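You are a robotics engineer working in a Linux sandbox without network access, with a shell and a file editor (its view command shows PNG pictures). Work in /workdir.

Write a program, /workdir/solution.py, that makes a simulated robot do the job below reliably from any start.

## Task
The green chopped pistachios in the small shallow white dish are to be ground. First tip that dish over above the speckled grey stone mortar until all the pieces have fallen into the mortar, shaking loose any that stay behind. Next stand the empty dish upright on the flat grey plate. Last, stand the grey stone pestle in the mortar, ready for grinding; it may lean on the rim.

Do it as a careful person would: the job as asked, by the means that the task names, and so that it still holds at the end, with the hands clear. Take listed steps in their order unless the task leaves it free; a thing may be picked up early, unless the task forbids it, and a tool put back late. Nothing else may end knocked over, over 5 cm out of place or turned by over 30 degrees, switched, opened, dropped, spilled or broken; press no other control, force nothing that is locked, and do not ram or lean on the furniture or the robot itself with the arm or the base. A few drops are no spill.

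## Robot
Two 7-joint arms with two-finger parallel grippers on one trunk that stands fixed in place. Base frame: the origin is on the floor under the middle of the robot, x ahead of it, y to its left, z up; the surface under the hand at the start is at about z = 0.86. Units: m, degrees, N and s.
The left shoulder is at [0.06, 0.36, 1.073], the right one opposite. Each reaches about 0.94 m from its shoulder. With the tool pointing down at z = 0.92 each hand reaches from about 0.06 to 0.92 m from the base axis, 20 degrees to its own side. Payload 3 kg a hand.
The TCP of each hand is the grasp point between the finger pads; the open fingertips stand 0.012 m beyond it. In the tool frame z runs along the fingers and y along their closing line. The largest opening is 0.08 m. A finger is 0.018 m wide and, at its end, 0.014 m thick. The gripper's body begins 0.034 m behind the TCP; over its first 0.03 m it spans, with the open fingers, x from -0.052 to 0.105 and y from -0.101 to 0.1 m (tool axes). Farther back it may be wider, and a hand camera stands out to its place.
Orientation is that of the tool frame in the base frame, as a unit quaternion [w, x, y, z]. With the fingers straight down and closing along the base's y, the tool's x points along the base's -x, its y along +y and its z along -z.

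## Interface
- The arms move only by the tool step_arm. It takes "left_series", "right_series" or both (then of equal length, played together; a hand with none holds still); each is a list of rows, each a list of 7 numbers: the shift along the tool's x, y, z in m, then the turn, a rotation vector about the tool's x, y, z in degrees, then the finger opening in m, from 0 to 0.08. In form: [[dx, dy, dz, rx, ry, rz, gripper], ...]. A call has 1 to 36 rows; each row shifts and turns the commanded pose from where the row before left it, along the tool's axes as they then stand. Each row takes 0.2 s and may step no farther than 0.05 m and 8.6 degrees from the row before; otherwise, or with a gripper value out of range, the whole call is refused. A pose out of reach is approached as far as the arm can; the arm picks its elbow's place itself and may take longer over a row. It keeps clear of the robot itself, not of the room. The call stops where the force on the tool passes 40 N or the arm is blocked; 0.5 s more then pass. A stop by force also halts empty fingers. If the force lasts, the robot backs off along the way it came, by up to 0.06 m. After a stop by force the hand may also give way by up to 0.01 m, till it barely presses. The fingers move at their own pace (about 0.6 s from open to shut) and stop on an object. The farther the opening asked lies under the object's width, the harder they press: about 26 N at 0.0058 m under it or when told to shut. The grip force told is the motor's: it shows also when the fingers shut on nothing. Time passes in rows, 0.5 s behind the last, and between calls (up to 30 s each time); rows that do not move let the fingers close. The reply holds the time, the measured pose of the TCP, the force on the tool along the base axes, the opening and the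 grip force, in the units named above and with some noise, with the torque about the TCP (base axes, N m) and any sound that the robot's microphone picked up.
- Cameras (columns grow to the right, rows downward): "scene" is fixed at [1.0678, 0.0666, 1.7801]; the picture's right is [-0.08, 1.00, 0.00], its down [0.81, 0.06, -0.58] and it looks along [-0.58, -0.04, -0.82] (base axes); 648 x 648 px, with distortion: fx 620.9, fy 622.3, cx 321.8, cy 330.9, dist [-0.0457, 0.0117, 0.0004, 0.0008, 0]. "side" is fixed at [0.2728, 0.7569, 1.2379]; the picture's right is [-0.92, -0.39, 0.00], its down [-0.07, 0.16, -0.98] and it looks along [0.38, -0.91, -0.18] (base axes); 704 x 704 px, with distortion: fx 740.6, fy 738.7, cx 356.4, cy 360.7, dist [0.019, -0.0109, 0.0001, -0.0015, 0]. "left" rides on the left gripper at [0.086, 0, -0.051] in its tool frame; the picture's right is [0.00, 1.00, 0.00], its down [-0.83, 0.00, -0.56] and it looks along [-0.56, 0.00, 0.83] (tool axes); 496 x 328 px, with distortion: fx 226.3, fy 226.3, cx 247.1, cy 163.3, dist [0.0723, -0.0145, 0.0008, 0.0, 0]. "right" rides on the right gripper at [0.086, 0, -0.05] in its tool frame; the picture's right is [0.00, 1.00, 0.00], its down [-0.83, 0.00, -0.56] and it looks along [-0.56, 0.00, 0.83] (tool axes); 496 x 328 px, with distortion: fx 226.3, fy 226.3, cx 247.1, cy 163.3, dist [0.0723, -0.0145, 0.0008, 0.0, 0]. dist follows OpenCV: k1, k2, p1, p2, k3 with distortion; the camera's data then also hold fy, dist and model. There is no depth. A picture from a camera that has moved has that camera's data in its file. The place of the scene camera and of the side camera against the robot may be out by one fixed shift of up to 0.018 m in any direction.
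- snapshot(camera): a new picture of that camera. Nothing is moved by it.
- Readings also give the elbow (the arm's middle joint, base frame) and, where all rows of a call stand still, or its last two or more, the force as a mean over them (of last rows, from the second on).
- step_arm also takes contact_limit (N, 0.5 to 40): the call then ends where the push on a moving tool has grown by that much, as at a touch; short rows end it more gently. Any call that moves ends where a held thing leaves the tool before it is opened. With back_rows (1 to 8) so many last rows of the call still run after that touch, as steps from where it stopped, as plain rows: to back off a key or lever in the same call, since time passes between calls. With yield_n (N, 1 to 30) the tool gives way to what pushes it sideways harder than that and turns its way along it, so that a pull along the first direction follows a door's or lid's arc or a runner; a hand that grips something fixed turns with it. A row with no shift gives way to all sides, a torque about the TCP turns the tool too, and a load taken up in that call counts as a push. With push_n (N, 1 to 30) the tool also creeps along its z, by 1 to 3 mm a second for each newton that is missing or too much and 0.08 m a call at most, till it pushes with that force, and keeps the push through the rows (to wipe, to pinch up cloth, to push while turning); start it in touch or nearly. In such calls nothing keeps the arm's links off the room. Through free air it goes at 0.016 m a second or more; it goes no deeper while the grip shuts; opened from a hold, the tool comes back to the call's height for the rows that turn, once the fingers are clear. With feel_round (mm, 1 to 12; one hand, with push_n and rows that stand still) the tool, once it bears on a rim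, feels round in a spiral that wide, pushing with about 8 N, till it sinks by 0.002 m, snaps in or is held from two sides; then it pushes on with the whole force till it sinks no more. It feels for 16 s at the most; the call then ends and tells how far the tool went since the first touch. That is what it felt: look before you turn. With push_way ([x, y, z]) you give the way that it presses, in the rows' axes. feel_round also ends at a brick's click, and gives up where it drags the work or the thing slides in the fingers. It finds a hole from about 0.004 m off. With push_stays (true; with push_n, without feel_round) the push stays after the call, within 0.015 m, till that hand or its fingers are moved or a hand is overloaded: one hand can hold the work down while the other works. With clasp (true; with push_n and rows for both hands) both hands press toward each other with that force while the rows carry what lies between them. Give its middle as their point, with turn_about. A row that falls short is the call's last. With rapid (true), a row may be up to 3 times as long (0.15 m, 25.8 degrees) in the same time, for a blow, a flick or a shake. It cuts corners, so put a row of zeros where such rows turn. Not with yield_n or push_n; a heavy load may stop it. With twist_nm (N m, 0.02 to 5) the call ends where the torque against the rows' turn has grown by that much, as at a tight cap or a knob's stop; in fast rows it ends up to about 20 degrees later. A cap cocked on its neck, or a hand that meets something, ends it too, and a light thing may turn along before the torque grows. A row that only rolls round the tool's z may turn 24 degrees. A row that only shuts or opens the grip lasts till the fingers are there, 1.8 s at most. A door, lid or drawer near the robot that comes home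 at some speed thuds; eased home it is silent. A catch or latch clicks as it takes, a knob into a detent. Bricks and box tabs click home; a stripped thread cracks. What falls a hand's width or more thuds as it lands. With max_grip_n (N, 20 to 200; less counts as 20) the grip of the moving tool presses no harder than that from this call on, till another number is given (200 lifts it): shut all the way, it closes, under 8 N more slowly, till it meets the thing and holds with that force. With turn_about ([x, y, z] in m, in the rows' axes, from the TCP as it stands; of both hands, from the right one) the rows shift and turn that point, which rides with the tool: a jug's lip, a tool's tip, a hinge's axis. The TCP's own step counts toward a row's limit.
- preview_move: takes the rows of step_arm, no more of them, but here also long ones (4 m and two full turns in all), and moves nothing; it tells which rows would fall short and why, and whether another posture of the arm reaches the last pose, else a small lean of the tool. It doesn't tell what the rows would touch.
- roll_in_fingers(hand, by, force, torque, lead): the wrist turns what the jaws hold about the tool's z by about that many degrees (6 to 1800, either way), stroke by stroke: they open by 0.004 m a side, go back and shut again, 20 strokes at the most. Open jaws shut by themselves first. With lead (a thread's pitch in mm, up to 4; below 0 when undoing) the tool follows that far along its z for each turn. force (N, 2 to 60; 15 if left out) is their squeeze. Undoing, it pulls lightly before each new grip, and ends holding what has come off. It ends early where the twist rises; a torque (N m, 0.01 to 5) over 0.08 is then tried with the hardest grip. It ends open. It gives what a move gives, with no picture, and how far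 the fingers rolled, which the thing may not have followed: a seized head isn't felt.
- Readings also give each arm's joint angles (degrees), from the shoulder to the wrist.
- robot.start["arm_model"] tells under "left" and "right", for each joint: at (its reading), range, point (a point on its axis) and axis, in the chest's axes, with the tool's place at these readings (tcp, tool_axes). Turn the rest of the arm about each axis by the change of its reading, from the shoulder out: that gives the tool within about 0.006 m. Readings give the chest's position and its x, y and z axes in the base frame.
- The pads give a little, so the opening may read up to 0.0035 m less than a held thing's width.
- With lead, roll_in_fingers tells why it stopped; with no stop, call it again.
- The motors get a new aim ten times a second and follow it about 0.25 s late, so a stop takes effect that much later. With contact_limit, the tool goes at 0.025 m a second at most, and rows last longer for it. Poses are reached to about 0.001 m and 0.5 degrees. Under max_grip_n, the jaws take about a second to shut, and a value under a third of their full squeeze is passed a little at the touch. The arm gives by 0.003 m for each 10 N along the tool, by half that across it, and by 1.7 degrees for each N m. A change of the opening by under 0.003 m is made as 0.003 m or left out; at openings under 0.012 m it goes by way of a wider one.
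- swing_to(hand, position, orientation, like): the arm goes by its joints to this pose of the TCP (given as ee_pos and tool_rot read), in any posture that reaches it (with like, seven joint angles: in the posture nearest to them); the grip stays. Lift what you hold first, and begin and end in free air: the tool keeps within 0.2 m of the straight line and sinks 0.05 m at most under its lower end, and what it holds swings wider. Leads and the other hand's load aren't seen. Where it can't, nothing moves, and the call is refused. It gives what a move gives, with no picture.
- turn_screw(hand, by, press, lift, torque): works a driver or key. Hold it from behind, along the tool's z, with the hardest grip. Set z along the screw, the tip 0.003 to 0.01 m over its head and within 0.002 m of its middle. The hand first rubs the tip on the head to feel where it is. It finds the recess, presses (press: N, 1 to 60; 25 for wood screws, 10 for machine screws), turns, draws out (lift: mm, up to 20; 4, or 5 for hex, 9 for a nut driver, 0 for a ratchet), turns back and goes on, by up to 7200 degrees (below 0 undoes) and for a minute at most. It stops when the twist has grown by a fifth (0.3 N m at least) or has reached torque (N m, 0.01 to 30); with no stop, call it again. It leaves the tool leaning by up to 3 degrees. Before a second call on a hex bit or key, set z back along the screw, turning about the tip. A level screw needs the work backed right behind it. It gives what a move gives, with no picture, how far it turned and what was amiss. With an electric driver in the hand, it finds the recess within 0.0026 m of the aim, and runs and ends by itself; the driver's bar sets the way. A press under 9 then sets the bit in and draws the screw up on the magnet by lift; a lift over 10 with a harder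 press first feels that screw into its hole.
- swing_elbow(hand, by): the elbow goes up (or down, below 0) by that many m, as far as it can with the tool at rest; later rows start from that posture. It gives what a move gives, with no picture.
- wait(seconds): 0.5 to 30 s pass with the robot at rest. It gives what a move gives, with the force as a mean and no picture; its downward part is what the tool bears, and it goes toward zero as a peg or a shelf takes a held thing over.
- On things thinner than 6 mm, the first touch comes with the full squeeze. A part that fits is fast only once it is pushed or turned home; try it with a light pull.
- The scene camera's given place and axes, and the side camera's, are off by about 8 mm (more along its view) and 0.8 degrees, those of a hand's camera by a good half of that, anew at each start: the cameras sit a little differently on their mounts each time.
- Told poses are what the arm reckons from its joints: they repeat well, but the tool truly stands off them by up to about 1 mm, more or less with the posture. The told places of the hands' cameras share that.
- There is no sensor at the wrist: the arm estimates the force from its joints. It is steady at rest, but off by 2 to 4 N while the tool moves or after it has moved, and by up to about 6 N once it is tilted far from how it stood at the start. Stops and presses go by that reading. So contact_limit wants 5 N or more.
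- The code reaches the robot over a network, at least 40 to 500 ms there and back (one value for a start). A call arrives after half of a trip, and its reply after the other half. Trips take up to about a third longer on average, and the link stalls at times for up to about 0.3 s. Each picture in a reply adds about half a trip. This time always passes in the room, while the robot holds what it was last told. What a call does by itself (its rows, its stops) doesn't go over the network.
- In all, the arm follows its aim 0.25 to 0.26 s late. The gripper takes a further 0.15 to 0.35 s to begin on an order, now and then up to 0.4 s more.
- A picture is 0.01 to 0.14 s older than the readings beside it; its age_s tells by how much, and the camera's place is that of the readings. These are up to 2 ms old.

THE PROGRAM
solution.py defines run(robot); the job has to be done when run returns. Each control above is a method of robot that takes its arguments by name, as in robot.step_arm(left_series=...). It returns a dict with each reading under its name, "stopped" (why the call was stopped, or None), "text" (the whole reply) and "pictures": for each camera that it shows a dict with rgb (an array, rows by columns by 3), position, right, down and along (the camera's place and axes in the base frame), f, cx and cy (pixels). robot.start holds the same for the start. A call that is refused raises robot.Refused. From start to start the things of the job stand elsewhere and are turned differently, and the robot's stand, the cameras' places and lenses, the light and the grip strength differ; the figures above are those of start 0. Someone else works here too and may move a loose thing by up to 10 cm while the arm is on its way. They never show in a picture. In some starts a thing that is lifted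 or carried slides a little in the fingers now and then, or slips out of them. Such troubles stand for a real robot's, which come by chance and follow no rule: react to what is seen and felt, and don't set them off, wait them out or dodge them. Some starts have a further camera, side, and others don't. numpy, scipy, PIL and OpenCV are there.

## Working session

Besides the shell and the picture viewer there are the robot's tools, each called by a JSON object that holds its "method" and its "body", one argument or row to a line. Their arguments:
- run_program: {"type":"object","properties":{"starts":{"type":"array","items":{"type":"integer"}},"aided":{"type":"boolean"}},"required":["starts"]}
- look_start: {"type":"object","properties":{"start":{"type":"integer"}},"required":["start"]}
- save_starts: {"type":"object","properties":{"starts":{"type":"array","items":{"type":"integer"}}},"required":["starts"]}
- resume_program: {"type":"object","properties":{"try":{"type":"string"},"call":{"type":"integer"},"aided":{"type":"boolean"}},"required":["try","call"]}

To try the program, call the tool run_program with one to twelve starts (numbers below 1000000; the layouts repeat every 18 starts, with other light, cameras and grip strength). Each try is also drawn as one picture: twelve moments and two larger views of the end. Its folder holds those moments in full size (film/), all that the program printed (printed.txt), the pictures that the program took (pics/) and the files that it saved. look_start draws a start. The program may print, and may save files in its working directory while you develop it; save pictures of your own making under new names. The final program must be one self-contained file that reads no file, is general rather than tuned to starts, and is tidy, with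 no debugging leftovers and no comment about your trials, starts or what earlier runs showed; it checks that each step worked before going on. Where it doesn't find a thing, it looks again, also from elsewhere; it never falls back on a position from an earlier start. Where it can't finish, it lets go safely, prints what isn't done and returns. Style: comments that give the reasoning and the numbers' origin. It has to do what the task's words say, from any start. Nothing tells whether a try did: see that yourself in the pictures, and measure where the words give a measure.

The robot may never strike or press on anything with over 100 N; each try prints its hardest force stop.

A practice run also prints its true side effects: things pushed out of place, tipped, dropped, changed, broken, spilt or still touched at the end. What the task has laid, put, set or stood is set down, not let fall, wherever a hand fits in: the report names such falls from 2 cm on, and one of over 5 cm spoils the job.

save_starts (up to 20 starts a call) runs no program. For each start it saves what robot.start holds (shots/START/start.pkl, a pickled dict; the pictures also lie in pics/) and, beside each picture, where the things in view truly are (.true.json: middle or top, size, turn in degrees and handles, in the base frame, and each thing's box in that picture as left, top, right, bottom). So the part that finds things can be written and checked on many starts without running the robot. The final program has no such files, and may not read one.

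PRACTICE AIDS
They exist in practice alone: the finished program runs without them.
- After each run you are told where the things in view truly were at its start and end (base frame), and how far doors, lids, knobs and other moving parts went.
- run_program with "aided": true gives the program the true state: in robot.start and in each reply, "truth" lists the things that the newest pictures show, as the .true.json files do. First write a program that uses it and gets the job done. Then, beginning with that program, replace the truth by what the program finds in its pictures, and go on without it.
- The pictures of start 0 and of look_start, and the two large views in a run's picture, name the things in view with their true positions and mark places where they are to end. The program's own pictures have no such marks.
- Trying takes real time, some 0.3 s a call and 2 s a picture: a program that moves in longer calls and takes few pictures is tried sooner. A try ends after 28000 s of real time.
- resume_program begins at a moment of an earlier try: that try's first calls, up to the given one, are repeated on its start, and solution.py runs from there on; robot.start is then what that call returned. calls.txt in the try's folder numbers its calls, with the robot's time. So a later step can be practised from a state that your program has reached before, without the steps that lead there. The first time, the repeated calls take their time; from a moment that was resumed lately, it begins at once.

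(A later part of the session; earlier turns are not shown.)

```bash
cd /workdir; cat src/c_arm.py src/d_paths.py
```

```text
# ---------------------------------------------------------------- the arms

# The hand as balls (x, y, z, radius) in the tool frame, from the gripper's data and the arm's looks.
FINGER = np.array([(0, 0.007, 0.003, 0.010), (0, 0.009, -0.010, 0.011), (0, 0.018, -0.026, 0.012)])
FINGERS = 2 * len(FINGER)
HAND = np.array([(0, y, -0.066, 0.033) for y in (-0.072, -0.036, 0, 0.036, 0.072)]
                + [(0, -0.086, -0.050, 0.017), (0, 0.086, -0.050, 0.017), (-0.034, 0, -0.054, 0.024),
                   (0.090, 0, -0.059, 0.026), (0.050, 0, -0.080, 0.016),                      # camera and its stalk
                   (0, 0, -0.130, 0.070), (0, 0, -0.190, 0.055), (0, 0, -0.250, 0.052)])      # wrist
# The forearm: (share of the way from wrist to elbow, offset toward the robot's middle, radius).
FOREARM = np.array([(0, -0.005, 0.055), (0, 0.075, 0.058), (0.22, 0.080, 0.045), (0.45, 0.045, 0.065),
                    (0.70, 0, 0.070), (1, 0, 0.100)])

CAMERA, WRIST = np.array([0.086, 0, -0.051]), np.array([0, 0, -0.21])
SIGHT_ANGLE = -28                               # about the tool's y: the middle of the view that the fingers leave free
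SIGHT = turn(Y, SIGHT_ANGLE) @ UP
EASY_REACH = 0.74                               # from shoulder to wrist; the arm is straight at 0.80
DOWN = pose(np.diag([-1.0, 1.0, -1.0]))         # the tool pointing straight down
OPEN = 0.08
BRISK, STEADY, GENTLE, FEELING = (0.04, 7.5), (0.02, 6), (0.006, 3), (0.003, 3)     # paces: m and degrees a row of 0.2 s
LIGHT_SQUEEZE, FULL_SQUEEZE = 20, 200           # N; the least and the greatest limit that the grip takes
TOUCH = 7                                       # N; the force reading is off by up to 4 N while the arm moves


class Trouble(Exception):
    """A step did not go as planned.  It is tried again from what can then be seen."""


class BadGrip(Trouble):
    """What is held has to be put down and taken anew."""


class OutOfReach(BadGrip):
    """No arm can get there as things stand."""


class Failure(Exception):
    """The job cannot be finished."""


class Arm:
    """One arm: a model of it to plan with, and its moves."""

    def __init__(self, robot, side):
        self.robot, self.side = robot, side
        model = robot.start['arm_model'][side]
        chest = pose(np.transpose(robot.start['chest axes']), robot.start['chest position'])
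        self.axes = unit(model['axis'] @ chest[:3, :3].T)
        self.points = carried(chest, np.array(model['point']))
        self.tool = chest @ pose(Rotation.from_matrix(np.transpose(model['tool_axes'])).as_matrix(), model['tcp'])
        self.zero = np.array(model['at'])
        self.low, self.high = np.array(model['range']).T
        # The arm is stretched where joint 4 reads 26, and the wrist loses a freedom where joint 6 reads 0.
        self.low[[3, 5]] = 27, 6
        self.shoulder = self.points[0]
        self.inward = -np.sign(self.shoulder[1])
        self.note(robot.start)
        self.aim = self.pose                    # rows count from the commanded pose, not the measured one
        self.opening = min(self.width, OPEN)
        self.rest = self.pose
        self.aside = shift(self.shoulder + [0.32, -0.12 * self.inward, 0.15]) @ DOWN
        self.camera_shift = np.zeros(3)

    def note(self, reply):
        quaternion = np.roll(reply[self.side + '_tool_rot'], -1)
        self.pose = pose(Rotation.from_quat(quaternion).as_matrix(), reply[self.side + '_ee_pos'])
        self.joints = np.array(reply[self.side + '_joint angles'])
        self.width = reply[self.side + '_width']

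    def links(self, joints):
        """How each link has moved since the start, for joint angles (..., 7)."""
        rotations = turn(self.axes, joints - self.zero)
        steps = pose(rotations, self.points - (rotations @ self.points[..., None])[..., 0])
        return np.stack(list(itertools.accumulate(np.moveaxis(steps, -3, 0), np.matmul)), -3)

    def solve(self, goals, joints, rounds):
        """Joint angles for tool poses by damped least squares, and how far each misses (0.2 m count as 1 rad).

        Joint 3 stays, and so the elbow stays up; the real arm, which may also swing its elbow, can do no less.
        """
        for _ in range(rounds):
            links = self.links(joints)
            tool = links[:, -1] @ self.tool
            miss = np.hstack([(goals - tool)[:, :3, 3], 0.2 * np.radians(rotation_vector(goals @ inv(tool)))])
            axes = (links[..., :3, :3] @ self.axes[..., None])[..., 0]
            levers = tool[:, None, :3, 3] - carried(links, self.points[:, None])[..., 0, :]
            effect = np.concatenate([np.cross(axes, levers), 0.2 * axes], -1)
            effect[:, 2] = 0
            step = np.degrees(effect @ np.linalg.solve(np.swapaxes(effect, 1, 2) @ effect + 1e-4 * np.eye(6), miss[..., None]))[..., 0]
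            joints = joints + step / np.maximum(np.abs(step).max(1, keepdims=True) / 25, 1)
            joints[:, :6] = np.clip(joints[:, :6], self.low[:6], self.high[:6])
        return joints, norm(miss, axis=1)

    def postures(self, paths, joints=None):
        """Joint angles along tool paths (n x k poses), and a cost for each that grows near the joints' limits."""
        if joints is None:
            joints = np.tile(self.zero * [1, 1, 0, 1, 0, 1, 1], (len(paths), 1))
            seed = self.links(joints[:1])[0, -1] @ self.tool
            joints[:, 6] += twist(inv(seed) @ paths[:, 0]) * np.sign(self.axes[6] @ self.tool[:3, 2])
            joints, _ = self.solve(paths[:, 0], joints, 10)
            middle = (self.low[6] + self.high[6]) / 2
            joints[:, 6] = (joints[:, 6] - middle + 180) % 360 - 180 + middle
        else:
            joints = np.tile(joints, (len(paths), 1))
        postures, costs = [], np.zeros(len(paths))
        for goals in np.swapaxes(paths, 0, 1):
            joints, miss = self.solve(goals, joints, 7)
            margin = np.minimum(joints - self.low, self.high - joints).min(1)
            costs = np.maximum(costs, np.where((miss > 0.001) | (margin < 0), np.inf, np.exp(-margin.clip(0) / 15) + 3 * np.exp(-margin.clip(0) / 8)))
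            postures.append(joints)
        return np.stack(postures, 1), costs

    def balls(self, joints, opening):
        """The hand and forearm as centres (..., m, 3) and radii (m); the fingers come first."""
        finger = FINGER + [0, opening / 2, 0, 0]
        hand = np.concatenate([finger, finger * [1, -1, 1, 1], HAND])
        links = self.links(joints)
        elbow = carried(links[..., 3, :, :], self.points[3:4])
        wrist = carried(links[..., 4, :, :], self.points[5:6])
        inward = links[..., 4, None, :3, :3] @ self.axes[5] * self.inward
        forearm = wrist + FOREARM[:, :1] * (elbow - wrist) + FOREARM[:, 1:2] * inward
        return (np.concatenate([carried(links[..., 6, :, :] @ self.tool, hand[:, :3]), forearm], -2),
                np.concatenate([hand[:, 3], FOREARM[:, 2]]))

    def body(self):
        """The balls as the arm now stands; the measured pose takes the model's error out."""
        centres, radii = self.balls(self.joints, self.width)
        return carried(self.pose @ inv(self.links(self.joints)[-1] @ self.tool), centres), radii

    def raised(self, place, height):
        """A pose brought up to a height, and as much nearer as eases an arm that is close to being stretched."""
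        rise = UP * max(height - place[2, 3], 0)
        wrist = carried(place, WRIST[None])[0] - self.shoulder
        level = np.sqrt(max(norm(wrist) - 0.012, EASY_REACH) ** 2 - (wrist + rise)[2] ** 2)
        return shift(rise - unit(wrist * [1, 1, 0]) * max(norm(wrist[:2]) - level, 0)) @ place

    def ways_to(self, goal, height):
        """Two ways to a pose at no less than a height, which turn about the vertical in either sense."""
        start, end = self.raised(self.aim, height), self.raised(goal, height)
        fractions = np.linspace(0, 1, 10)
        short = twist(end @ inv(start))
        ways = []
        for angle in (short, short - np.copysign(360, short)):
            way = between(start, pose(turn(UP, -angle) @ end[:3, :3], end[:3, 3]), fractions)
            way[:, :3, :3] = turn(UP, angle * fractions) @ way[:, :3, :3]
            ways.append(way)
        return np.array(ways)

    def rows(self, poses):
        steps = inv(np.concatenate([[self.aim], poses[:-1]])) @ poses
        return {self.side + '_series': np.column_stack([steps[:, :3, 3], rotation_vector(steps), np.full(len(steps), self.opening)]).tolist()}

    def reaches(self, poses):
        """The robot's own word on a path."""
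        try:
            return 'fall short' not in self.robot.preview_move(**self.rows(poses))['text']
        except self.robot.Refused:
            return False

    def play(self, poses, **options):
        """One row for each pose; gives the reason if the arm did not get through them."""
        try:
            reply = self.robot.step_arm(**self.rows(poses), **options)
        except self.robot.Refused as refusal:
            return str(refusal)
        self.note(reply)
        # Poses are reached to about 0.001 m and 0.5 degrees; a greater miss means that the aim is not known.
        miss = max(norm((self.pose - poses[-1])[:3, 3]) / 0.0015, norm(rotation_vector(inv(self.pose) @ poses[-1])))
        self.aim = poses[-1] if miss < 1 and not reply['stopped'] else self.pose
        return reply['stopped'] or ('it fell short' if miss > 5 else None)

    def move(self, keys, pace, **options):
        """Go through key poses in straight lines; gives the reason if the arm was stopped."""
        poses = []
        for start, end in itertools.pairwise([self.aim, *np.reshape(keys, (-1, 4, 4))]):
            rows = max(norm((end - start)[:3, 3]) / pace[0], norm(rotation_vector(inv(start) @ end)) / pace[1])
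            count = int(np.ceil(rows - 1e-3))
            poses += list(between(start, end, np.arange(1, count + 1) / count)) if count else []
        for first in range(0, len(poses), 36):
            stopped = self.play(np.array(poses[first:first + 36]), **options)
            if stopped:
                return stopped
        return None

    def go(self, keys, pace, **options):
        stopped = self.move(keys, pace, **options)
        if stopped:
            raise Trouble(f'the {self.side} arm stopped: {stopped}')

    def grip(self, opening, **options):
        self.opening = opening
        self.play(self.aim[None], **options)

    def swing_home(self):
        """Back to the pose and posture of the start, from high enough for the swing to sink and stray."""
        if np.abs(self.aim - self.rest).max() < 0.02:
            return
        self.move(self.raised(self.aim, 1.16), STEADY)
        if self.pose[2, 3] > 1.12:
            start = self.robot.start
            with contextlib.suppress(self.robot.Refused):
                self.note(self.robot.swing_to(hand=self.side, position=start[self.side + '_ee_pos'],
                                              orientation=start[self.side + '_tool_rot'], like=self.zero.tolist()))
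                self.aim = self.pose


# ---------------------------------------------------------------- grips and paths

# A path is a row of key poses of the held thing (or of the empty tool) in the frame of the thing it leads to.
# The functions give many paths that are all the same to the task, but not to the arm.
YAWS = spin(UP, np.arange(0.0, 360, 15))[:, None]
# Level moves that a lying pestle may be given.
SLIDES = shift(heading(np.arange(0.0, 360, 30)) * np.array([0.07, 0.12])[:, None, None]).reshape(-1, 4, 4)

# Tipping: (angle, the lip's place ahead of the mortar's middle, its height over the rim).  The lip stays as low
# as the foot of the dish, and later the palm, allow, and a little short because the pieces fall forward.
TIPPING = np.array([(0, 0.030, 0.065), (25, 0.015, 0.045), (50, 0.0, 0.032), (70, -0.008, 0.025), (90, -0.010, 0.025),
                    (105, -0.010, 0.040), (118, -0.008, 0.054), (128, -0.005, 0.070)])
LAST_LOOK = 2                                   # index of the last angle at which no piece falls yet
PESTLE_SWING = 70                               # so far its weight turns the pestle in a light pinch
PESTLE_LEAN = 22                                # off plumb: under 19 the bulb slides off the wall, over 26 it may skid
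SWING_ERROR = 12                                # the swing is seen no better than this


def back(distance):
    """A step back along the fingers."""
    return shift(UP * -distance)


def reaching(grip):
    """Tool poses over the thing, just short of it, and on it."""
    return [grip @ back(0.135), grip @ back(0.04), grip]


def liftings(grip):
    return YAWS @ np.array([*reaching(grip), shift(UP * 0.03) @ grip])


def swung(grip, angle=PESTLE_SWING):
    """The grip once the pestle has swung about its knob."""
    return shift(X * PESTLE_KNOB) @ spin(Y, angle) @ shift(X * -PESTLE_KNOB) @ grip


def raisings(grip):
    """The fingers lift the thin end in an arc about the bulb, till the pestle is plumb.

    At first the bulb stays on the table and the pestle turns in the pinch.  For the rest, where its weight has
    little lever, it hangs free and the hand turns with it.
    """
    rise, lift = np.array([(15, 0), (30, 0), (45, 0.001), (58, 0.003), (PESTLE_SWING, 0.010), (90 + PESTLE_SLOPE, 0.020)]).T
    return np.array([[*reaching(grip), *shift(np.outer(lift, UP)) @ spin(Y, -rise) @ swung(grip, rise.clip(max=PESTLE_SWING))]])


def uprootings(grip):
    return spin(X, np.arange(0.0, 360, 30))[:, None] @ np.array([*reaching(grip), shift(X * 0.02) @ grip])


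def slidings(grip):
    """The pestle is eased off the table by 3 mm and drawn along."""
    eased = shift(UP * 0.003) @ grip
    slides = spin(Y, -PESTLE_SLOPE) @ SLIDES @ spin(Y, PESTLE_SLOPE)
    return np.array([[*reaching(grip), eased, *between(eased, slide @ eased, [0.5, 1]), slide @ grip] for slide in slides])


class Hold(NamedTuple):
    """A way to take a thing."""
    name: str
    grips: np.ndarray                           # tool poses in the thing's frame; the first is the ideal
    paths: Callable                             # from a grip to the tool paths that take the thing with it
    opening: float                              # on the way in and out
    widths: tuple                               # what a good grip reads; the pads give by up to 0.003
    squeeze: float = FULL_SQUEEZE


# The dish is wider than the jaws open, so they pinch its wall, leaning as the wall does.  With the TCP level with
# the rim the inner fingertip ends just over the bend to the floor.  A sideways lean adds reach.
BY_RIM = Hold('dish', combine(shift([-DISH_R, 0, 0.0015]), spin(Y, -DISH_WALL), spin(UP, [90, -90]), DOWN,
                              [back(-0.0018), spin(Y, -18), spin(Y, 18)]), liftings, 0.018, (0.0012, 0.0055))
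# The wall has 14 flats.  On a flat the pinch reads 0.0025 and lets the dish slide; astride the edge between two
# it reads 0.0045 and holds far better.
FLAT, ON_FLAT, ASTRIDE = 360 / 14, 0.0030, 0.0038
# Taken by the knob, the pestle (3 N) pulls with 0.2 N m.  The lightest pinch holds about a third of that, so it
# works as a hinge in which the bulb stays down.  The fingertips pass 0.002 to 0.005 m over the table.
BY_THIN_END = Hold('pestle', combine(shift([PESTLE_KNOB - 0.007, 0, 0.0015]), spin(Y, [0, 8, -8, 16, -15, 24]),
                                     spin(UP, [180, 0]), DOWN), raisings, 0.056, (0.021, 0.033), LIGHT_SQUEEZE)
# A pestle that stands on end is taken from above.
BY_TOP = Hold('pestle', combine(shift(X * (PESTLE_KNOB + 0.001)), spin(Y, [90, 70, 110]), DOWN), uprootings, 0.066, (0.021, 0.033))
# If the thin end is too far off, or too near the mortar for the palm, the pestle is first moved by another part.
BY_ANY_PART = Hold('pestle', combine(shift([(PESTLE_BALANCE, 0, 0.005), (0.005, 0, 0.003)]), spin(UP, [0, 25, -25]),
                                     spin(Y, [0, 12, -12]), spin(X, [0, 9, -9]), spin(UP, [180, 0]), DOWN),
                   slidings, 0.066, (0.021, 0.042))


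def pourings():
    """The lip opposite the grip goes down: no finger is in the way, and the weight does not twist the pinch."""
    angle, ahead, height = TIPPING.T
    return YAWS @ shift(np.outer(ahead, X) + np.outer(MORTAR_H + height, UP)) @ spin(Y, angle) @ shift(X * -DISH_R)


def settings(height=0.0, short=0.0):
    """The dish comes from the side of the grip down on a surface at this height, so much short of the middle."""
    return YAWS @ shift([(-short - 0.03, 0, height + 0.12), (-short, 0, height + 0.025), (-short, 0, height)]) @ RESTING['dish']


def platings():
    """The plate's floor is flat to 0.055 m from its middle, so the foot may stand 0.02 m off it to spare reach."""
    return np.concatenate([settings(PLATE_FLOOR), settings(PLATE_FLOOR, 0.02)])


def standings():
    """The pestle goes plumb into the bore, leans till its shaft lies on the rim, and slides down to the floor.

    The hand leans less than that, and the rim turns the pestle the rest of the way in the pinch: so no gap is left,
    through which it would fall and kick the bulb away.  It may lean either way in that hinge, and to spare reach it
    may lean already as it goes in, with room to swing back.
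    """
    leant = leaning(PESTLE_LEAN) @ shift(np.outer([0.018, 0], X)) @ swung(pose(), -SWING_ERROR)
    bulbs = np.outer([MORTAR_H + 0.025 + BULB, MORTAR_FLOOR + 0.03 + BULB], UP)
    paths = [YAWS @ np.concatenate([pose(turn(Y, lean - 90), bulbs - X * room), leant]) for lean, room in ((0, 0), (PESTLE_LEAN, 0.012))]
    return np.concatenate([path @ spin(X, roll) for path in paths for roll in (0, 180)])


def makeshift(paths):
    """A cost for each path, by how far it departs from the first in the thing's tilt at the start and place at the end."""
    return 0.15 * angle_between(paths[:, 0, 2, :3], paths[0, 0, 2, :3]) + 25 * norm(paths[:, -1, :2, 3], axis=1)


def lookouts(distances, slants):
    """Tool poses from which the camera has the origin in its line of sight."""
    return combine(YAWS[::2], spin(Y, slants), shift(np.outer(distances, UP)), spin(Y, SIGHT_ANGLE), spin(UP, 180), DOWN,
                   shift(-CAMERA))[:, None]
```

```bash
cd /workdir; sed -n 1,310p src/e_job.py
```

```text
# ---------------------------------------------------------------- the table, and getting about over it

CELL = 0.005
CELLS = on_table(places(CELL)).reshape(*[len(np.arange(low, high, CELL)) for low, high in AREA], 3)
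LOW_CLUTTER, TALL_CLUTTER = 0.05, 0.125         # heights taken for small things, and for those over 0.14 m wide
PASSAGE = TABLE + 0.13                          # what travels stays above this: over the mortar and tall clutter


def disc(radius):
    return cv2.getStructuringElement(cv2.MORPH_ELLIPSE, (2 * round(radius / CELL) + 1,) * 2)


def distances(mask):
    """For each cell, how far off the nearest marked one is."""
    return ndimage.distance_transform_edt(~mask) * CELL if mask.any() else np.ones(mask.shape)


def cell_values(grid, points):
    return ndimage.map_coordinates(grid, np.moveaxis(points[..., :2] - CELLS[0, 0, :2], -1, 0) / CELL, order=1, mode='nearest')


def middle(name, place):
    return place[:3, 3] + place[:3, 0] * (PESTLE_MIDDLE if name == 'pestle' else 0)


def moved(name, before, after):
    return apart(*[carried(place, COLUMNS[name][:, :3]) for place in (before, after)]).max()


def blocked(tools, target, centres, radii):
    """For cameras on tools at these poses: the share of a target's surroundings that is out of view or behind balls."""
    eyes = carried(tools, CAMERA[None])
    rays = target + heading(np.arange(0.0, 360, 45)) * 0.07 + UP * 0.04 - eyes
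    sight = tools[:, None, :3, :3] @ SIGHT
    offsets = centres.reshape(-1, 3) - eyes[:, :, None]
    along = (dot(offsets, rays[:, :, None]) / dot(rays, rays)[:, :, None]).clip(0, 1)
    behind = norm(offsets - along * rays[:, :, None], axis=-1).reshape(len(tools), -1, len(centres), len(radii)) < radii
    astray = (angle_between(rays, sight) > 24) | (norm(rays, axis=-1) > 0.58)
    return (behind.any(-1) | astray[..., None]).mean((1, 2))


class Workplace:
    """What is known of the things and the arms, how it is kept up to date, and how the arms get about."""

    def __init__(self, robot):
        self.robot = robot
        self.arms = [Arm(robot, 'left'), Arm(robot, 'right')]
        self.at = {}                            # pose of each thing, as last seen standing
        self.doubted = set()                    # things that have to be looked for before the next step
        self.missed_at = {name: [] for name in RESTING}     # places at which a look did not show the thing
        self.holder = self.hold = None          # the arm that holds a thing, and its Hold
        self.as_taken = self.in_hand = None     # that thing's pose in the tool frame, at first and now
        self.poured = self.pestle_raised = False
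        self.low_clutter = self.tall_clutter = self.inland = np.ones(CELLS.shape[:2])

    @property
    def held(self):
        return self.hold.name if self.hold else None

    def slipped(self):
        return self.hold is not None and self.holder.width < self.hold.widths[0] / 2

    def other(self, arm):
        return self.arms[arm is self.arms[0]]

    def offset(self, name, other):
        """Level distance between two things."""
        return apart(self.at[name][:3, 3], self.at[other][:3, 3]) if name in self.at and other in self.at else np.inf

    def view(self, arm, picture=None):
        """A hand camera's picture, with the robot's own parts left out."""
        picture = picture or self.robot.snapshot(camera=arm.side)['pictures'][arm.side]
        view = View(picture, arm.pose[:3, :3] @ arm.camera_shift)
        view.hide_balls(*self.other(arm).body())
        view.hide_balls(*[part[:FINGERS] for part in arm.body()])
        return view

    def views(self):
        return [self.view(arm) for arm in self.arms]

    def survey(self):
        """Set the hand cameras right, find the four things and map the rest of the table."""
        views = []
        for arm in self.arms:
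            picture = self.robot.start['pictures'].get(arm.side) or self.robot.snapshot(camera=arm.side)['pictures'][arm.side]
            arm.camera_shift = camera_shift(View(picture), arm.pose, arm.width)
            views.append(self.view(arm, picture))
        unseen = [name for name in RESTING if not self.sight(name, views)]
        self.map_table(views + [view for name in unseen for view in self.locate(name)])

    def find(self, name, view, near):
        """The best fit of a thing in a view, and its score, which is 1 or more for a sure one."""
        # Stone would be taken for stone, and the dish may stand on the plate.
        others = {'pestle': {'mortar'}, 'plate': {'dish'}}.get(name, set()) & self.at.keys() - {self.held}
        bodies = [hull(other, self.at[other]) for other in others]
        if name == 'pestle' and self.pestle_raised:
            place, score = find_pestle_in_mortar(view, self.at['mortar'])
            if score >= 1:
                return place, score
            # A shaft that sticks out of the mortar would pass for a pestle on the table behind it.
            bodies.append(carried(combine(self.at['mortar'], YAWS, leaning(np.array([10, 30, 50]))), X[None] * 0.14)[:, 0])
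        if self.held:
            bodies.append(hull(self.held, self.holder.pose @ self.in_hand))
        view = view.without(bodies, 0.85 if near is None or name == 'dish' else 0.55)
        if name == 'dish':
            on_plate = 'plate' in self.at and near is not None and apart(near, self.at['plate'][:3, 3]) < PLATE_R
            return find_dish(view, near, not self.poured, PLATE_FLOOR * on_plate)
        if name == 'pestle':
            return find_pestle(view, near, self.at.get(name, np.zeros((4, 4))), self.pestle_raised)
        return (find_mortar if name == 'mortar' else find_plate)(view, near)

    def fits(self, name, views, near):
        """A thing's fits in these views, the most exact first: the nearer the camera, the less its error of aim counts."""
        if near is None:
            return sorted((self.find(name, view, near) for view in views), key=lambda fit: -fit[1])
        return (self.find(name, view, near) for view in sorted(views, key=lambda view: norm(view.eye - near)))

    def sight(self, name, views, near=None):
        """Search these views for a thing, and note its place if it shows."""
        for place, score in self.fits(name, views, near):
            if score >= 1:
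                self.at[name] = place
                self.doubted.discard(name)
                return True
        # A pestle may roll far, and nothing else on the table looks like it.
        return name == 'pestle' and near is not None and self.sight(name, views)

    def locate(self, name):
        """Look for a thing from here, from several sides of its last place, and all over the table; gives the views."""
        last = [middle(name, self.at[name])] if name in self.at else []
        if last and self.sight(name, views := self.views(), last[0]):
            return views
        tried = [arm.aim[:3, 3] for arm in self.arms]
        for number, spot in enumerate(last * 3 + list(on_table(lattice((0.6, 0.8), (0.2, 0.0, -0.25))))):
            paths = shift(on_table(spot)) @ lookouts([0.33, 0.40], [10, 25, 40])
            # Seen along its shaft, a pestle shows little.
            end_on = (paths[:, 0, :3, :3] @ SIGHT @ self.at[name][:3, 0]) ** 2 if name == 'pestle' and last else 0
            options = []
            for arm in self.arms:
                if arm is not self.holder:
                    centres, radii = self.other(arm).body()
                    costs = self.rate(arm, paths, OPEN) + 5 * blocked(paths[:, 0], spot, centres[None], radii)
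                    costs += 4 * np.exp(-cdist(paths[:, 0, :3, 3], tried) / 0.08).sum(1) + 4 * end_on
                    options += zip(costs, itertools.repeat(arm), paths)
            with contextlib.suppress(OutOfReach):
                arm = self.set_out(options)[1]
                tried.append(arm.aim[:3, 3])
                if self.sight(name, views := [self.view(arm)], spot if number < 3 * len(last) else None):
                    return views
        raise Failure(f'the {name} cannot be found')

    def check(self, name, *views):
        """Look whether a thing is still in its place, right before a move that depends on that."""
        before = self.at[name]
        # A thing that was twice found unmoved after it did not show is merely hidden from here.
        confirmed = sum(moved(name, before, place) < 0.015 for place in self.missed_at[name]) >= 2
        for place, score in self.fits(name, views, middle(name, before)):
            if score >= 1:
                self.at[name] = place
                if moved(name, before, place) > 0.02:
                    raise Trouble(f'the {name} is no longer where it was')
                return
            # A half hidden thing fits less well; but by chance the best fit would hardly land on the old place.
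            confirmed |= score > 0.1 and moved(name, before, place) < 0.012
        if not confirmed:
            self.missed_at[name].append(before)
            self.doubted.add(name)
            raise Trouble(f'the {name} does not show where it was')

    def check_grip(self):
        """Feel that the thing is still held, and see how a dish now sits in the fingers; gives the view."""
        arm = self.holder
        if self.slipped():
            raise Trouble(f'the {self.held} has slipped out')
        view = self.view(arm)
        if self.held == 'dish':
            self.in_hand = fit_held_dish(view, arm.pose, self.as_taken)
        return view

    def map_table(self, views):
        """Mark as clutter what no view shows as bare table, and measure the bare room round the mortar."""
        bare = np.zeros(CELLS.shape[:2], bool)
        busy = bare.copy()
        for view in views:
            seen, plain = view.sample(CELLS, view.plain)
            # Specks and veins go first; closing then fills the outlines of white bowls.
            rough = cv2.morphologyEx((seen & (plain < 0.5)).astype(np.uint8), cv2.MORPH_OPEN, np.ones((2, 2)))
            rough = cv2.morphologyEx(rough, cv2.MORPH_CLOSE, disc(0.015)) > 0
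            bare |= seen & ~rough
            for name, place in self.at.items():
                view.hide(hull(name, place))
            busy |= rough & view.sample(CELLS)[0]
        clutter = cv2.morphologyEx((busy & ~bare).astype(np.uint8), cv2.MORPH_OPEN, disc(0.01))      # drops the table's edges
        self.low_clutter = distances(clutter > 0)
        self.tall_clutter = distances(cv2.morphologyEx(cv2.morphologyEx(clutter, cv2.MORPH_CLOSE, disc(0.04)), cv2.MORPH_OPEN, disc(0.07)) > 0)
        # The table top is taken to be the hull of the bare patch that the mortar stands in.
        patches = ndimage.label(distances(~bare) > 0.012)[0]
        counts = np.bincount(patches[apart(CELLS, self.at['mortar'][:3, 3]) < 0.15], minlength=2)
        top = np.zeros(bare.shape, np.uint8)
        if patches.any():
            cv2.fillConvexPoly(top, cv2.convexHull(cv2.findNonZero((patches == counts[1:].argmax() + 1).astype(np.uint8))), 1)
        self.inland = distances(top == 0) - distances(top > 0)

    def obstacles(self, gone=None):
        """(name, top, radius) of the columns of the things that stand on the table."""
        for name in sorted((self.at.keys() & COLUMNS.keys()) - {gone, self.held}):
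            for x, y, z, radius in COLUMNS[name]:
                yield name, (self.at[name] @ [x, y, 0, 1])[:3] + UP * z, radius

    def room(self, points, gone=None):
        """How much bare table there is round these points."""
        return np.min([cell_values(np.minimum(self.low_clutter, self.inland), points)]
                      + [apart(points, top) - radius for _, top, radius in self.obstacles(gone)], 0)

    def rate(self, arm, paths, opening, target=None, gone=None, joints=None, avoid=None):
        """A cost for each tool path, infinite if it is out of reach or hits something.

        The fingers may come near the target and the plate under a dish; the thing that is gone (or held) is not in the way.
        """
        postures, costs = arm.postures(paths, joints)
        centres, radii = arm.balls(postures, opening)
        height = centres[..., 2]
        gaps = height - TABLE - radii
        gaps[..., :FINGERS] = np.inf
        for name, top, radius in self.obstacles(gone):
            gap = np.hypot((apart(centres, top) - radius).clip(0), (height - top[2]).clip(0)) - radii
            first = FINGERS if name == target or (name, target) == ('plate', 'dish') else 0
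            gaps[..., first:] = np.minimum(gaps, gap)[..., first:]
        gaps = gaps.min(1)
        costs += np.where(gaps.min(1) < 0.002, np.inf, np.exp(-gaps.clip(0) / 0.012).sum(1))
        # The clutter's heights are only assumed, so it makes a path dear but not impossible.
        for grid, top, weight in ((self.low_clutter, LOW_CLUTTER, 1.0), (self.tall_clutter, TALL_CLUTTER, 0.2)):
            gaps = np.hypot(cell_values(grid, centres), (height - TABLE - top).clip(0)) - radii
            costs += weight * np.exp(-gaps.min(1).clip(-0.015) / 0.012).sum(1)
        if avoid is not None:
            gaps = np.array([(cdist(path.reshape(-1, 3), avoid[0]) - avoid[1] - np.tile(radii, len(path))[:, None]).min() for path in centres])
            costs += np.where(gaps < 0.025, np.inf, 2 * np.exp(-gaps.clip(0) / 0.04))
        return costs

    def travel_height(self, arm):
        """How high the TCP has to be for whatever hangs from the hand to pass over everything."""
        below = arm.aim[2, 3] - hull(self.held, arm.aim @ self.in_hand)[:, 2].min() if arm is self.holder else 0.03
        return max([PASSAGE] + [top[2] + 0.04 for _, top, _ in self.obstacles()]) + below

    def way_to(self, arm, path, avoid=None):
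        """The better way to a path's first pose; None if there is none."""
        ways = arm.ways_to(path[0], self.travel_height(arm))
        _, costs = arm.postures(np.concatenate([ways[:, 1:], [path] * 2], 1), arm.joints)
        if avoid is not None:
            costs += self.rate(arm, ways[:, 1:], arm.opening, joints=arm.joints, avoid=avoid)
        return ways[costs.argmin()] if np.isfinite(costs.min()) else None

    def stand_by(self, arm, busy, way, path, watched):
        """Bring the idle arm out of the busy one's way and path, and to where it has the watched thing in view."""
        centres, radii = busy.balls(busy.postures(np.concatenate([way, path])[None], busy.joints)[0][0], busy.opening)
        if arm is self.holder:
            # It must not tilt what it holds.
            spots = [arm.aim, *[pose(arm.aim[:3, :3], spot[:3, 3]) for spot in (arm.rest, arm.aside)]]
        else:
            spots = [arm.aim, arm.rest, arm.aside]
            if watched:
                spots += list((shift(self.at[watched][:3, 3]) @ lookouts([0.38, 0.48], [30, 45]))[:, 0])
        spots = np.array(spots)
        costs = self.rate(arm, spots[:, None], arm.opening, avoid=(centres.reshape(-1, 3), np.tile(radii, len(centres))))
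        costs += 2 * norm((spots - arm.aim)[:, :3, 3], axis=1) + 0.5 * (np.arange(len(spots)) > 0)
        if watched:
            costs += 5 * blocked(spots, self.at[watched][:3, 3], centres[len(way):], radii)
        for index in np.argsort(costs)[:8]:
            if not np.isfinite(costs[index]):
                break
            if index == 0:
                return True
            own_way = self.way_to(arm, spots[index:index + 1], busy.body())
            if own_way is not None and arm.reaches(own_way):
                arm.go([*own_way, spots[index]], BRISK)
                return True
        return False

    def set_out(self, options, watched=None):
        """Go to the start of the cheapest (cost, arm, tool path, ...) that the robot can follow, and give that option."""
        for option in sorted((option for option in options if np.isfinite(option[0])), key=lambda option: option[0])[:10]:
            arm, path = option[1:3]
            way = self.way_to(arm, path)
            if way is not None and self.stand_by(self.other(arm), arm, way, path, watched) and arm.reaches(np.concatenate([way, path])):
                arm.go([*way, path[0]], BRISK)
                return option
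        raise OutOfReach('there is no way for the hand to its next place')


# ---------------------------------------------------------------- the job

ROUNDS = 25                                     # steps in all, repeated ones included
POURS = 3                                       # what sticks through so many is left in the dish
SHAKES = (0.02, 0.035, 0.045)                   # ever longer strokes
EDGE_ROOM = 0.05                                # so far a fallen pestle may bounce and roll aside
ONE_PIECE = 1.5                                 # square mm of green; a piece is 3 mm or more across


class Job(Workplace):

    def __init__(self, robot):
        super().__init__(robot)
        self.pours = self.regrips = self.slides = 0
        self.empty = self.inspected = False
        self.way_up = None                      # the tool path by which the held thing was taken

    def tools(self, goal, paths, in_hand=None):
        """The tool poses that take the held thing along paths to a goal."""
```

```bash
cd /workdir; sed -n 311,620p src/e_job.py
```

```text
        return self.at[goal] @ paths @ inv(self.in_hand if in_hand is None else in_hand)

    def outlook(self, arm, name, grip, goal, paths):
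        """Cost of the best path on to a goal, if the thing is taken with this grip."""
        return np.min(self.rate(arm, self.tools(goal, paths, inv(grip)), 0.01, goal, gone=name) + makeshift(paths))

    def take(self, hold, outlook, watched=None):
        """Pick a thing up with the arm and grip that suit both its place and the outlook on what comes next."""
        name, ideal = hold.name, hold.grips[0]
        paths = np.array([hold.paths(grip) for grip in hold.grips])
        options = []
        for arm in self.arms:
            rated = self.rate(arm, self.at[name] @ np.concatenate(paths), hold.opening, name).reshape(paths.shape[:2])
            for grip, choices, costs in zip(hold.grips, paths, rated):
                if np.isfinite(costs.min()):
                    askew = angle_between(grip[:3, 2], ideal[:3, 2]) + np.degrees(np.arccos(min(abs(grip[:3, 1] @ ideal[:3, 1]), 1)))
                    # The camera sees most of a pestle from its thin end.
                    costs = costs + outlook(arm, grip) + 0.03 * askew + 0.5 * (name == 'pestle' and grip[0, 0] < 0)
                    options += [(cost, arm, self.at[name] @ path, grip, path) for cost, path in zip(costs, choices)]
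        _, arm, _, grip, path = self.set_out(options, watched)
        arm.grip(hold.opening)
        for pace in (STEADY, GENTLE):
            self.check(name, self.view(arm))
            arm.go(self.at[name] @ path[1], pace)
        self.doubted.add(name)
        path = self.at[name] @ path
        if arm.move(path[2], GENTLE, contact_limit=TOUCH + 2) and norm((arm.pose - path[2])[:3, 3]) > 0.003:
            raise Trouble(f'the hand was stopped on its way to the {name}')
        arm.grip(0.0, max_grip_n=hold.squeeze)
        if hold is BY_RIM:
            path = self.better_pinch(arm, path)
        if not hold.widths[0] < arm.width < hold.widths[1]:
            raise Trouble(f'the grip on the {name} reads {arm.width:.4f} m')
        self.doubted.discard(name)
        self.holder, self.hold, self.way_up = arm, hold, path
        self.as_taken = self.in_hand = inv(swung(grip) if hold is BY_THIN_END else grip)
        self.pestle_raised |= hold is BY_THIN_END
        arm.go(path[3:], GENTLE)

    def better_pinch(self, arm, path):
        """Pinch again higher if a fingertip is wedged in the bend, or half a flat on; gives the path so changed."""
        dish = self.at['dish']
        for low, high, choices in ((BY_RIM.widths[1], 0.012, lambda: [path @ back(0.002)]),
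                                   (BY_RIM.widths[0], ASTRIDE, lambda: (dish @ spin(UP, [FLAT / 2, -FLAT / 2]) @ inv(dish))[:, None] @ path)):
            if low < arm.width < high:
                paths = np.array(choices())
                costs = self.rate(arm, paths[:, 2:], BY_RIM.opening, 'dish', joints=arm.joints)
                if np.isfinite(costs.min()):
                    path = paths[costs.argmin()]
                    arm.grip(BY_RIM.opening)
                    arm.go(path[2], GENTLE)
                    arm.grip(0.0)
        return path

    def check_pinch(self):
        """A dish is not safe to pour from once it has rolled onto a flat, or slid by nearly half of the pads' 0.012 m."""
        slide = (carried(self.in_hand, -DISH_R * X[None]) - carried(self.as_taken, -DISH_R * X[None]))[0, 2]
        if self.regrips < 4 and (slide > 0.005 or self.holder.width < ON_FLAT):
            self.regrips += 1
            raise BadGrip('the dish has shifted in the fingers')

    def check_swing(self):
        """See how the raised pestle sits in the fingers, while it shows against the table and not against the mortar."""
        arm = self.holder
        self.in_hand = fit_held_pestle(self.check_grip().without([hull('mortar', self.at['mortar'])], 0.5), arm.pose, self.as_taken)
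        if angle_between(self.in_hand[:3, 0], self.as_taken[:3, 0]) > 30:
            raise BadGrip('the pestle has not swung upright')

    def carry(self, goal, paths):
        """Bring the held thing to the start of the best of these paths, and give that path."""
        tools = self.tools(goal, paths)
        costs = self.rate(self.holder, tools, self.holder.width, goal) + makeshift(paths)
        costs += 0.002 * norm(rotation_vector(tools[:, 0] @ inv(self.holder.aim)), axis=1)
        return self.set_out(zip(costs, itertools.repeat(self.holder), tools, paths), goal if goal in COLUMNS else None)[3]

    def check_both(self, goal):
        """Look at the held thing and at its goal, which the idle hand's camera watches too."""
        own = self.check_grip()
        if goal in COLUMNS:
            self.check(goal, own, self.view(self.other(self.holder)))

    def lower(self, goal, place, leeway):
        """Down till the held thing is felt to stand, or has gone by the leeway beyond where it should."""
        target = self.tools(goal, place)
        self.holder.move(shift(unit((target - self.holder.aim)[:3, 3]) * leeway) @ target, FEELING, contact_limit=TOUCH)
        if self.slipped():
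            raise Trouble(f'the {self.held} has slipped out')
        above = (self.holder.pose - target)[2, 3]
        if above > leeway + 0.008:
            self.doubted |= {goal} & COLUMNS.keys()
            raise Trouble(f'the {self.held} touched something {above:.3f} m too high')

    def release(self):
        arm, hold = self.holder, self.hold
        self.at[hold.name] = arm.pose @ self.in_hand
        self.doubted.add(hold.name)
        self.holder = self.hold = None
        arm.grip(hold.opening)
        arm.move(arm.aim @ back(0.05), (0.01, 3))
        arm.go(arm.raised(arm.aim, max(self.travel_height(arm), arm.aim[2, 3] + 0.03)), STEADY)
        return arm

    def set_down(self, goal, paths):
        path = self.carry(goal, paths)
        for pace in (STEADY, GENTLE):
            self.check_both(goal)
            self.holder.go(self.tools(goal, path[1]), pace)
        self.lower(goal, path[2], 0.003)
        return self.release()

    def let_go(self, for_reach):
        """Lay the pestle back as it was taken; stand the dish on a bare spot that is near, or that both arms reach well."""
        arm = self.holder
        if self.held == 'dish':
            way = apart(CELLS, (arm.aim @ self.in_hand)[:3, 3])
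            reach = np.max([apart(CELLS, each.shoulder) for each in self.arms], 0).clip(0.72)
            worth = 5 * self.room(CELLS).clip(max=0.10) - (reach + 0.2 * way if for_reach else way)
            self.at['spot'] = shift(CELLS.reshape(-1, 3)[worth.argmax()])
            self.set_down('spot', settings())
        elif self.held:
            # Till the bulb is down, the hand makes up for a swing that differs from the planned one.
            way_down = self.way_up[:1:-1].copy()
            way_down[:3] = way_down[:3] @ self.as_taken @ inv(self.in_hand)
            self.set_out([(0, arm, way_down)])
            arm.move(way_down, GENTLE, contact_limit=2 * TOUCH)
            self.in_hand = inv(arm.pose) @ self.at['pestle']
            self.release()

    def falling_room(self, places):
        """How far from the table's edge a pestle that is raised from these places would land, should it slip.

        It topples in the plane of its swing, with its middle up to 0.09 m behind or 0.14 m ahead of the bulb's place.
        """
        return cell_values(self.inland, carried(places, np.outer([-0.09, 0.14], X))).min(-1)

    def slide_pestle(self):
        """Draw the pestle over bare table to where its thin end can be taken, well away from the edge."""
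        slides = spin(Y, -PESTLE_SLOPE) @ SLIDES
        ends = self.at['pestle'] @ slides @ spin(Y, PESTLE_SLOPE)
        raised = np.concatenate([raisings(grip) for grip in BY_THIN_END.grips])
        costs = np.min([self.rate(arm, np.concatenate(ends[:, None, None] @ raised), BY_THIN_END.opening, gone='pestle')
                        .reshape(len(ends), -1).min(1) for arm in self.arms], 0).clip(max=20)
        swept = carried(np.array([between(self.at['pestle'], end, [0.25, 0.5, 0.75, 1]) for end in ends]), np.outer(PESTLE_BALLS[:, 0], X))
        room = self.room(swept, 'pestle') - PESTLE_BALLS[:, 1]
        room_now = self.room(carried(self.at['pestle'], np.outer(PESTLE_BALLS[:, 0], X)), 'pestle') - PESTLE_BALLS[:, 1]
        costs += np.where(room.min((1, 2)) < min(room_now.min(), 0.015), np.inf, 2 * np.exp(-room[:, -1].min(1) / 0.03))
        costs += 100 * (2 * EDGE_ROOM - self.falling_room(ends)).clip(0)
        # Held by the bulb, the pestle trails its thin end on the table, so it can only be pulled.
        sideways = np.where(angle_between(SLIDES[:, :3, 3], -X) > 35, np.inf, 1.0)
        self.take(BY_ANY_PART, lambda arm, grip: costs + (sideways if grip[0, 3] < PESTLE_BALANCE / 2 else 0))
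        self.release()

    def pour(self):
        if not self.held:
            self.take(BY_RIM, lambda arm, grip: self.outlook(arm, 'dish', grip, 'mortar', pourings())
                      + min(self.outlook(arm, 'dish', grip, 'plate', platings()), 5), 'mortar')
        arm = self.holder
        self.check_grip()
        self.check_pinch()
        path = self.carry('mortar', pourings())
        for part, pace in ((path[:LAST_LOOK + 1], (0.012, 5)), (path[LAST_LOOK:], (0.006, 2.5))):
            self.check_both('mortar')
            self.check_pinch()
            arm.go(self.tools('mortar', part), pace)
        self.pours += 1
        self.poured = True
        for stroke in (*SHAKES, None):
            self.empty = green_area(self.check_grip(), arm.pose @ self.in_hand) < ONE_PIECE
            if self.empty or not stroke:
                break
            # Straight up and down, so that what comes loose falls into the mortar.
            arm.play(shift(np.outer([stroke, 0] * 4, UP)) @ self.tools('mortar', path[-1]))
        arm.go(self.tools('mortar', path[LAST_LOOK:][::-1]), BRISK)
        self.check_both('mortar')

    def stand_dish(self):
        if not self.held:
            self.take(BY_RIM, lambda arm, grip: min(self.outlook(arm, 'dish', grip, 'plate', platings()), 50), 'plate')
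        view = self.view(self.set_down('plate', platings()))
        self.doubted.add('plate')
        # From above, the whole inside shows.
        self.check('dish', view)
        self.doubted.discard('dish')
        self.empty = green_area(view, self.at['dish']) < ONE_PIECE

    def stand_pestle(self):
        if not self.held and self.at['pestle'][2, 0] > 0.5:
            self.take(BY_TOP, lambda arm, grip: self.outlook(arm, 'pestle', grip, 'mortar', standings()), 'mortar')
        elif not self.held:
            if self.falling_room(self.at['pestle']) < EDGE_ROOM and self.slides < 3:
                self.slides += 1
                with contextlib.suppress(OutOfReach):
                    return self.slide_pestle()
            try:
                self.take(BY_THIN_END, lambda arm, grip: self.outlook(arm, 'pestle', swung(grip), 'mortar', standings()), 'mortar')
            except OutOfReach:
                return self.slide_pestle()
            self.check_swing()
            self.holder.grip(0.0, max_grip_n=FULL_SQUEEZE)
        arm = self.holder
        path = self.carry('mortar', standings())
        self.check_both('mortar')
        arm.go(self.tools('mortar', path[0]), STEADY)
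        arm.go(self.tools('mortar', path[1]), GENTLE, contact_limit=TOUCH)
        self.check_both('mortar')
        arm.go(self.tools('mortar', path[1:3]), GENTLE)
        # Pieces under the bulb, and how far the pestle has slid in the fingers, are hard to see: so much leeway.
        self.lower('mortar', path[3], 0.010)
        self.release()

    def inspect(self):
        """With the hands clear, look at everything once more, and so from another side."""
        self.retire()
        self.doubted |= RESTING.keys()
        self.inspected = True

    def dish_on_plate(self):
        """The plate's flat floor is 0.055 m in radius."""
        return self.held != 'dish' and self.offset('dish', 'plate') < 0.045

    def pestle_stands(self):
        return self.held != 'pestle' and self.offset('pestle', 'mortar') < MORTAR_BORE and self.at['pestle'][2, 0] > 0.5

    def next_step(self):
        if not self.empty and self.pours < POURS:
            return self.pour
        if not self.dish_on_plate():
            return self.stand_dish
        return self.inspect if self.pestle_stands() else self.stand_pestle

    def recover(self, trouble):
        """Back out of a step that went wrong."""
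        if self.holder:
            self.holder.grip(0.0)               # right after a slip, the fingers are still closing
        if self.slipped():
            self.at[self.held] = self.holder.pose @ self.in_hand
            self.doubted.add(self.held)
            self.holder = self.hold = None
        if self.hold is BY_ANY_PART:
            self.release()
        for arm in self.arms:
            if arm is self.holder:
                if self.held == 'dish':
                    dish = arm.aim @ self.in_hand
                    arm.move(pose(turn(UP, twist(dish)), dish[:3, 3] + UP * 0.01) @ inv(self.in_hand), STEADY)
                arm.move(arm.raised(arm.aim, self.travel_height(arm)), STEADY)
            elif arm.aim[2, 3] < PASSAGE:
                arm.grip(min(max(arm.opening, arm.width + 0.015), OPEN))
                arm.move(arm.aim @ back(PASSAGE + 0.03 - arm.aim[2, 3]), STEADY)
        if isinstance(trouble, BadGrip):
            self.let_go(isinstance(trouble, OutOfReach))
        if isinstance(trouble, OutOfReach):
            self.retire()

    def retire(self):
        """Empty hands go back to where they began; one may have to wait for the other."""
        for arm in self.arms * 2:
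            if arm is not self.holder:
                arm.swing_home()

    def work(self):
        self.survey()
        last = None
        for _ in range(ROUNDS):
            try:
                if last:
                    self.recover(last)
                last = None
                for name in sorted(self.doubted):
                    self.locate(name)
                step = self.next_step()
                if step == self.inspect and self.inspected:
                    return
                self.inspected = False
                step()
            except Trouble as trouble:
                print(f'Trying again: {trouble}.')
                last = trouble
        raise Failure('too many steps went wrong')

    def abandon(self):
        """Put down what is held: in a good place if that can be done, else on whatever is under it."""
        try:
            self.recover(BadGrip())
        except Trouble:
            if self.holder:
                self.holder.move(shift(UP * (TABLE + 0.02 - self.holder.aim[2, 3])) @ self.holder.aim, GENTLE, contact_limit=TOUCH)
                with contextlib.suppress(Trouble):
                    self.release()


def run(robot):
    job = Job(robot)
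    try:
        job.work()
    except (Failure, Trouble) as failure:
        print(f'Giving up: {failure}.')
        job.abandon()
    job.retire()
    undone = [words for done, words in ((job.empty, 'the pistachios are not all in the mortar'),
                                        (job.dish_on_plate() and 'dish' not in job.doubted, 'the dish is not on the plate'),
                                        (job.pestle_stands() and 'pestle' not in job.doubted, 'the pestle does not stand in the mortar'))
              if not done]
    print(f'Not done: {"; ".join(undone)}.' if undone else 'The job is done.')
```

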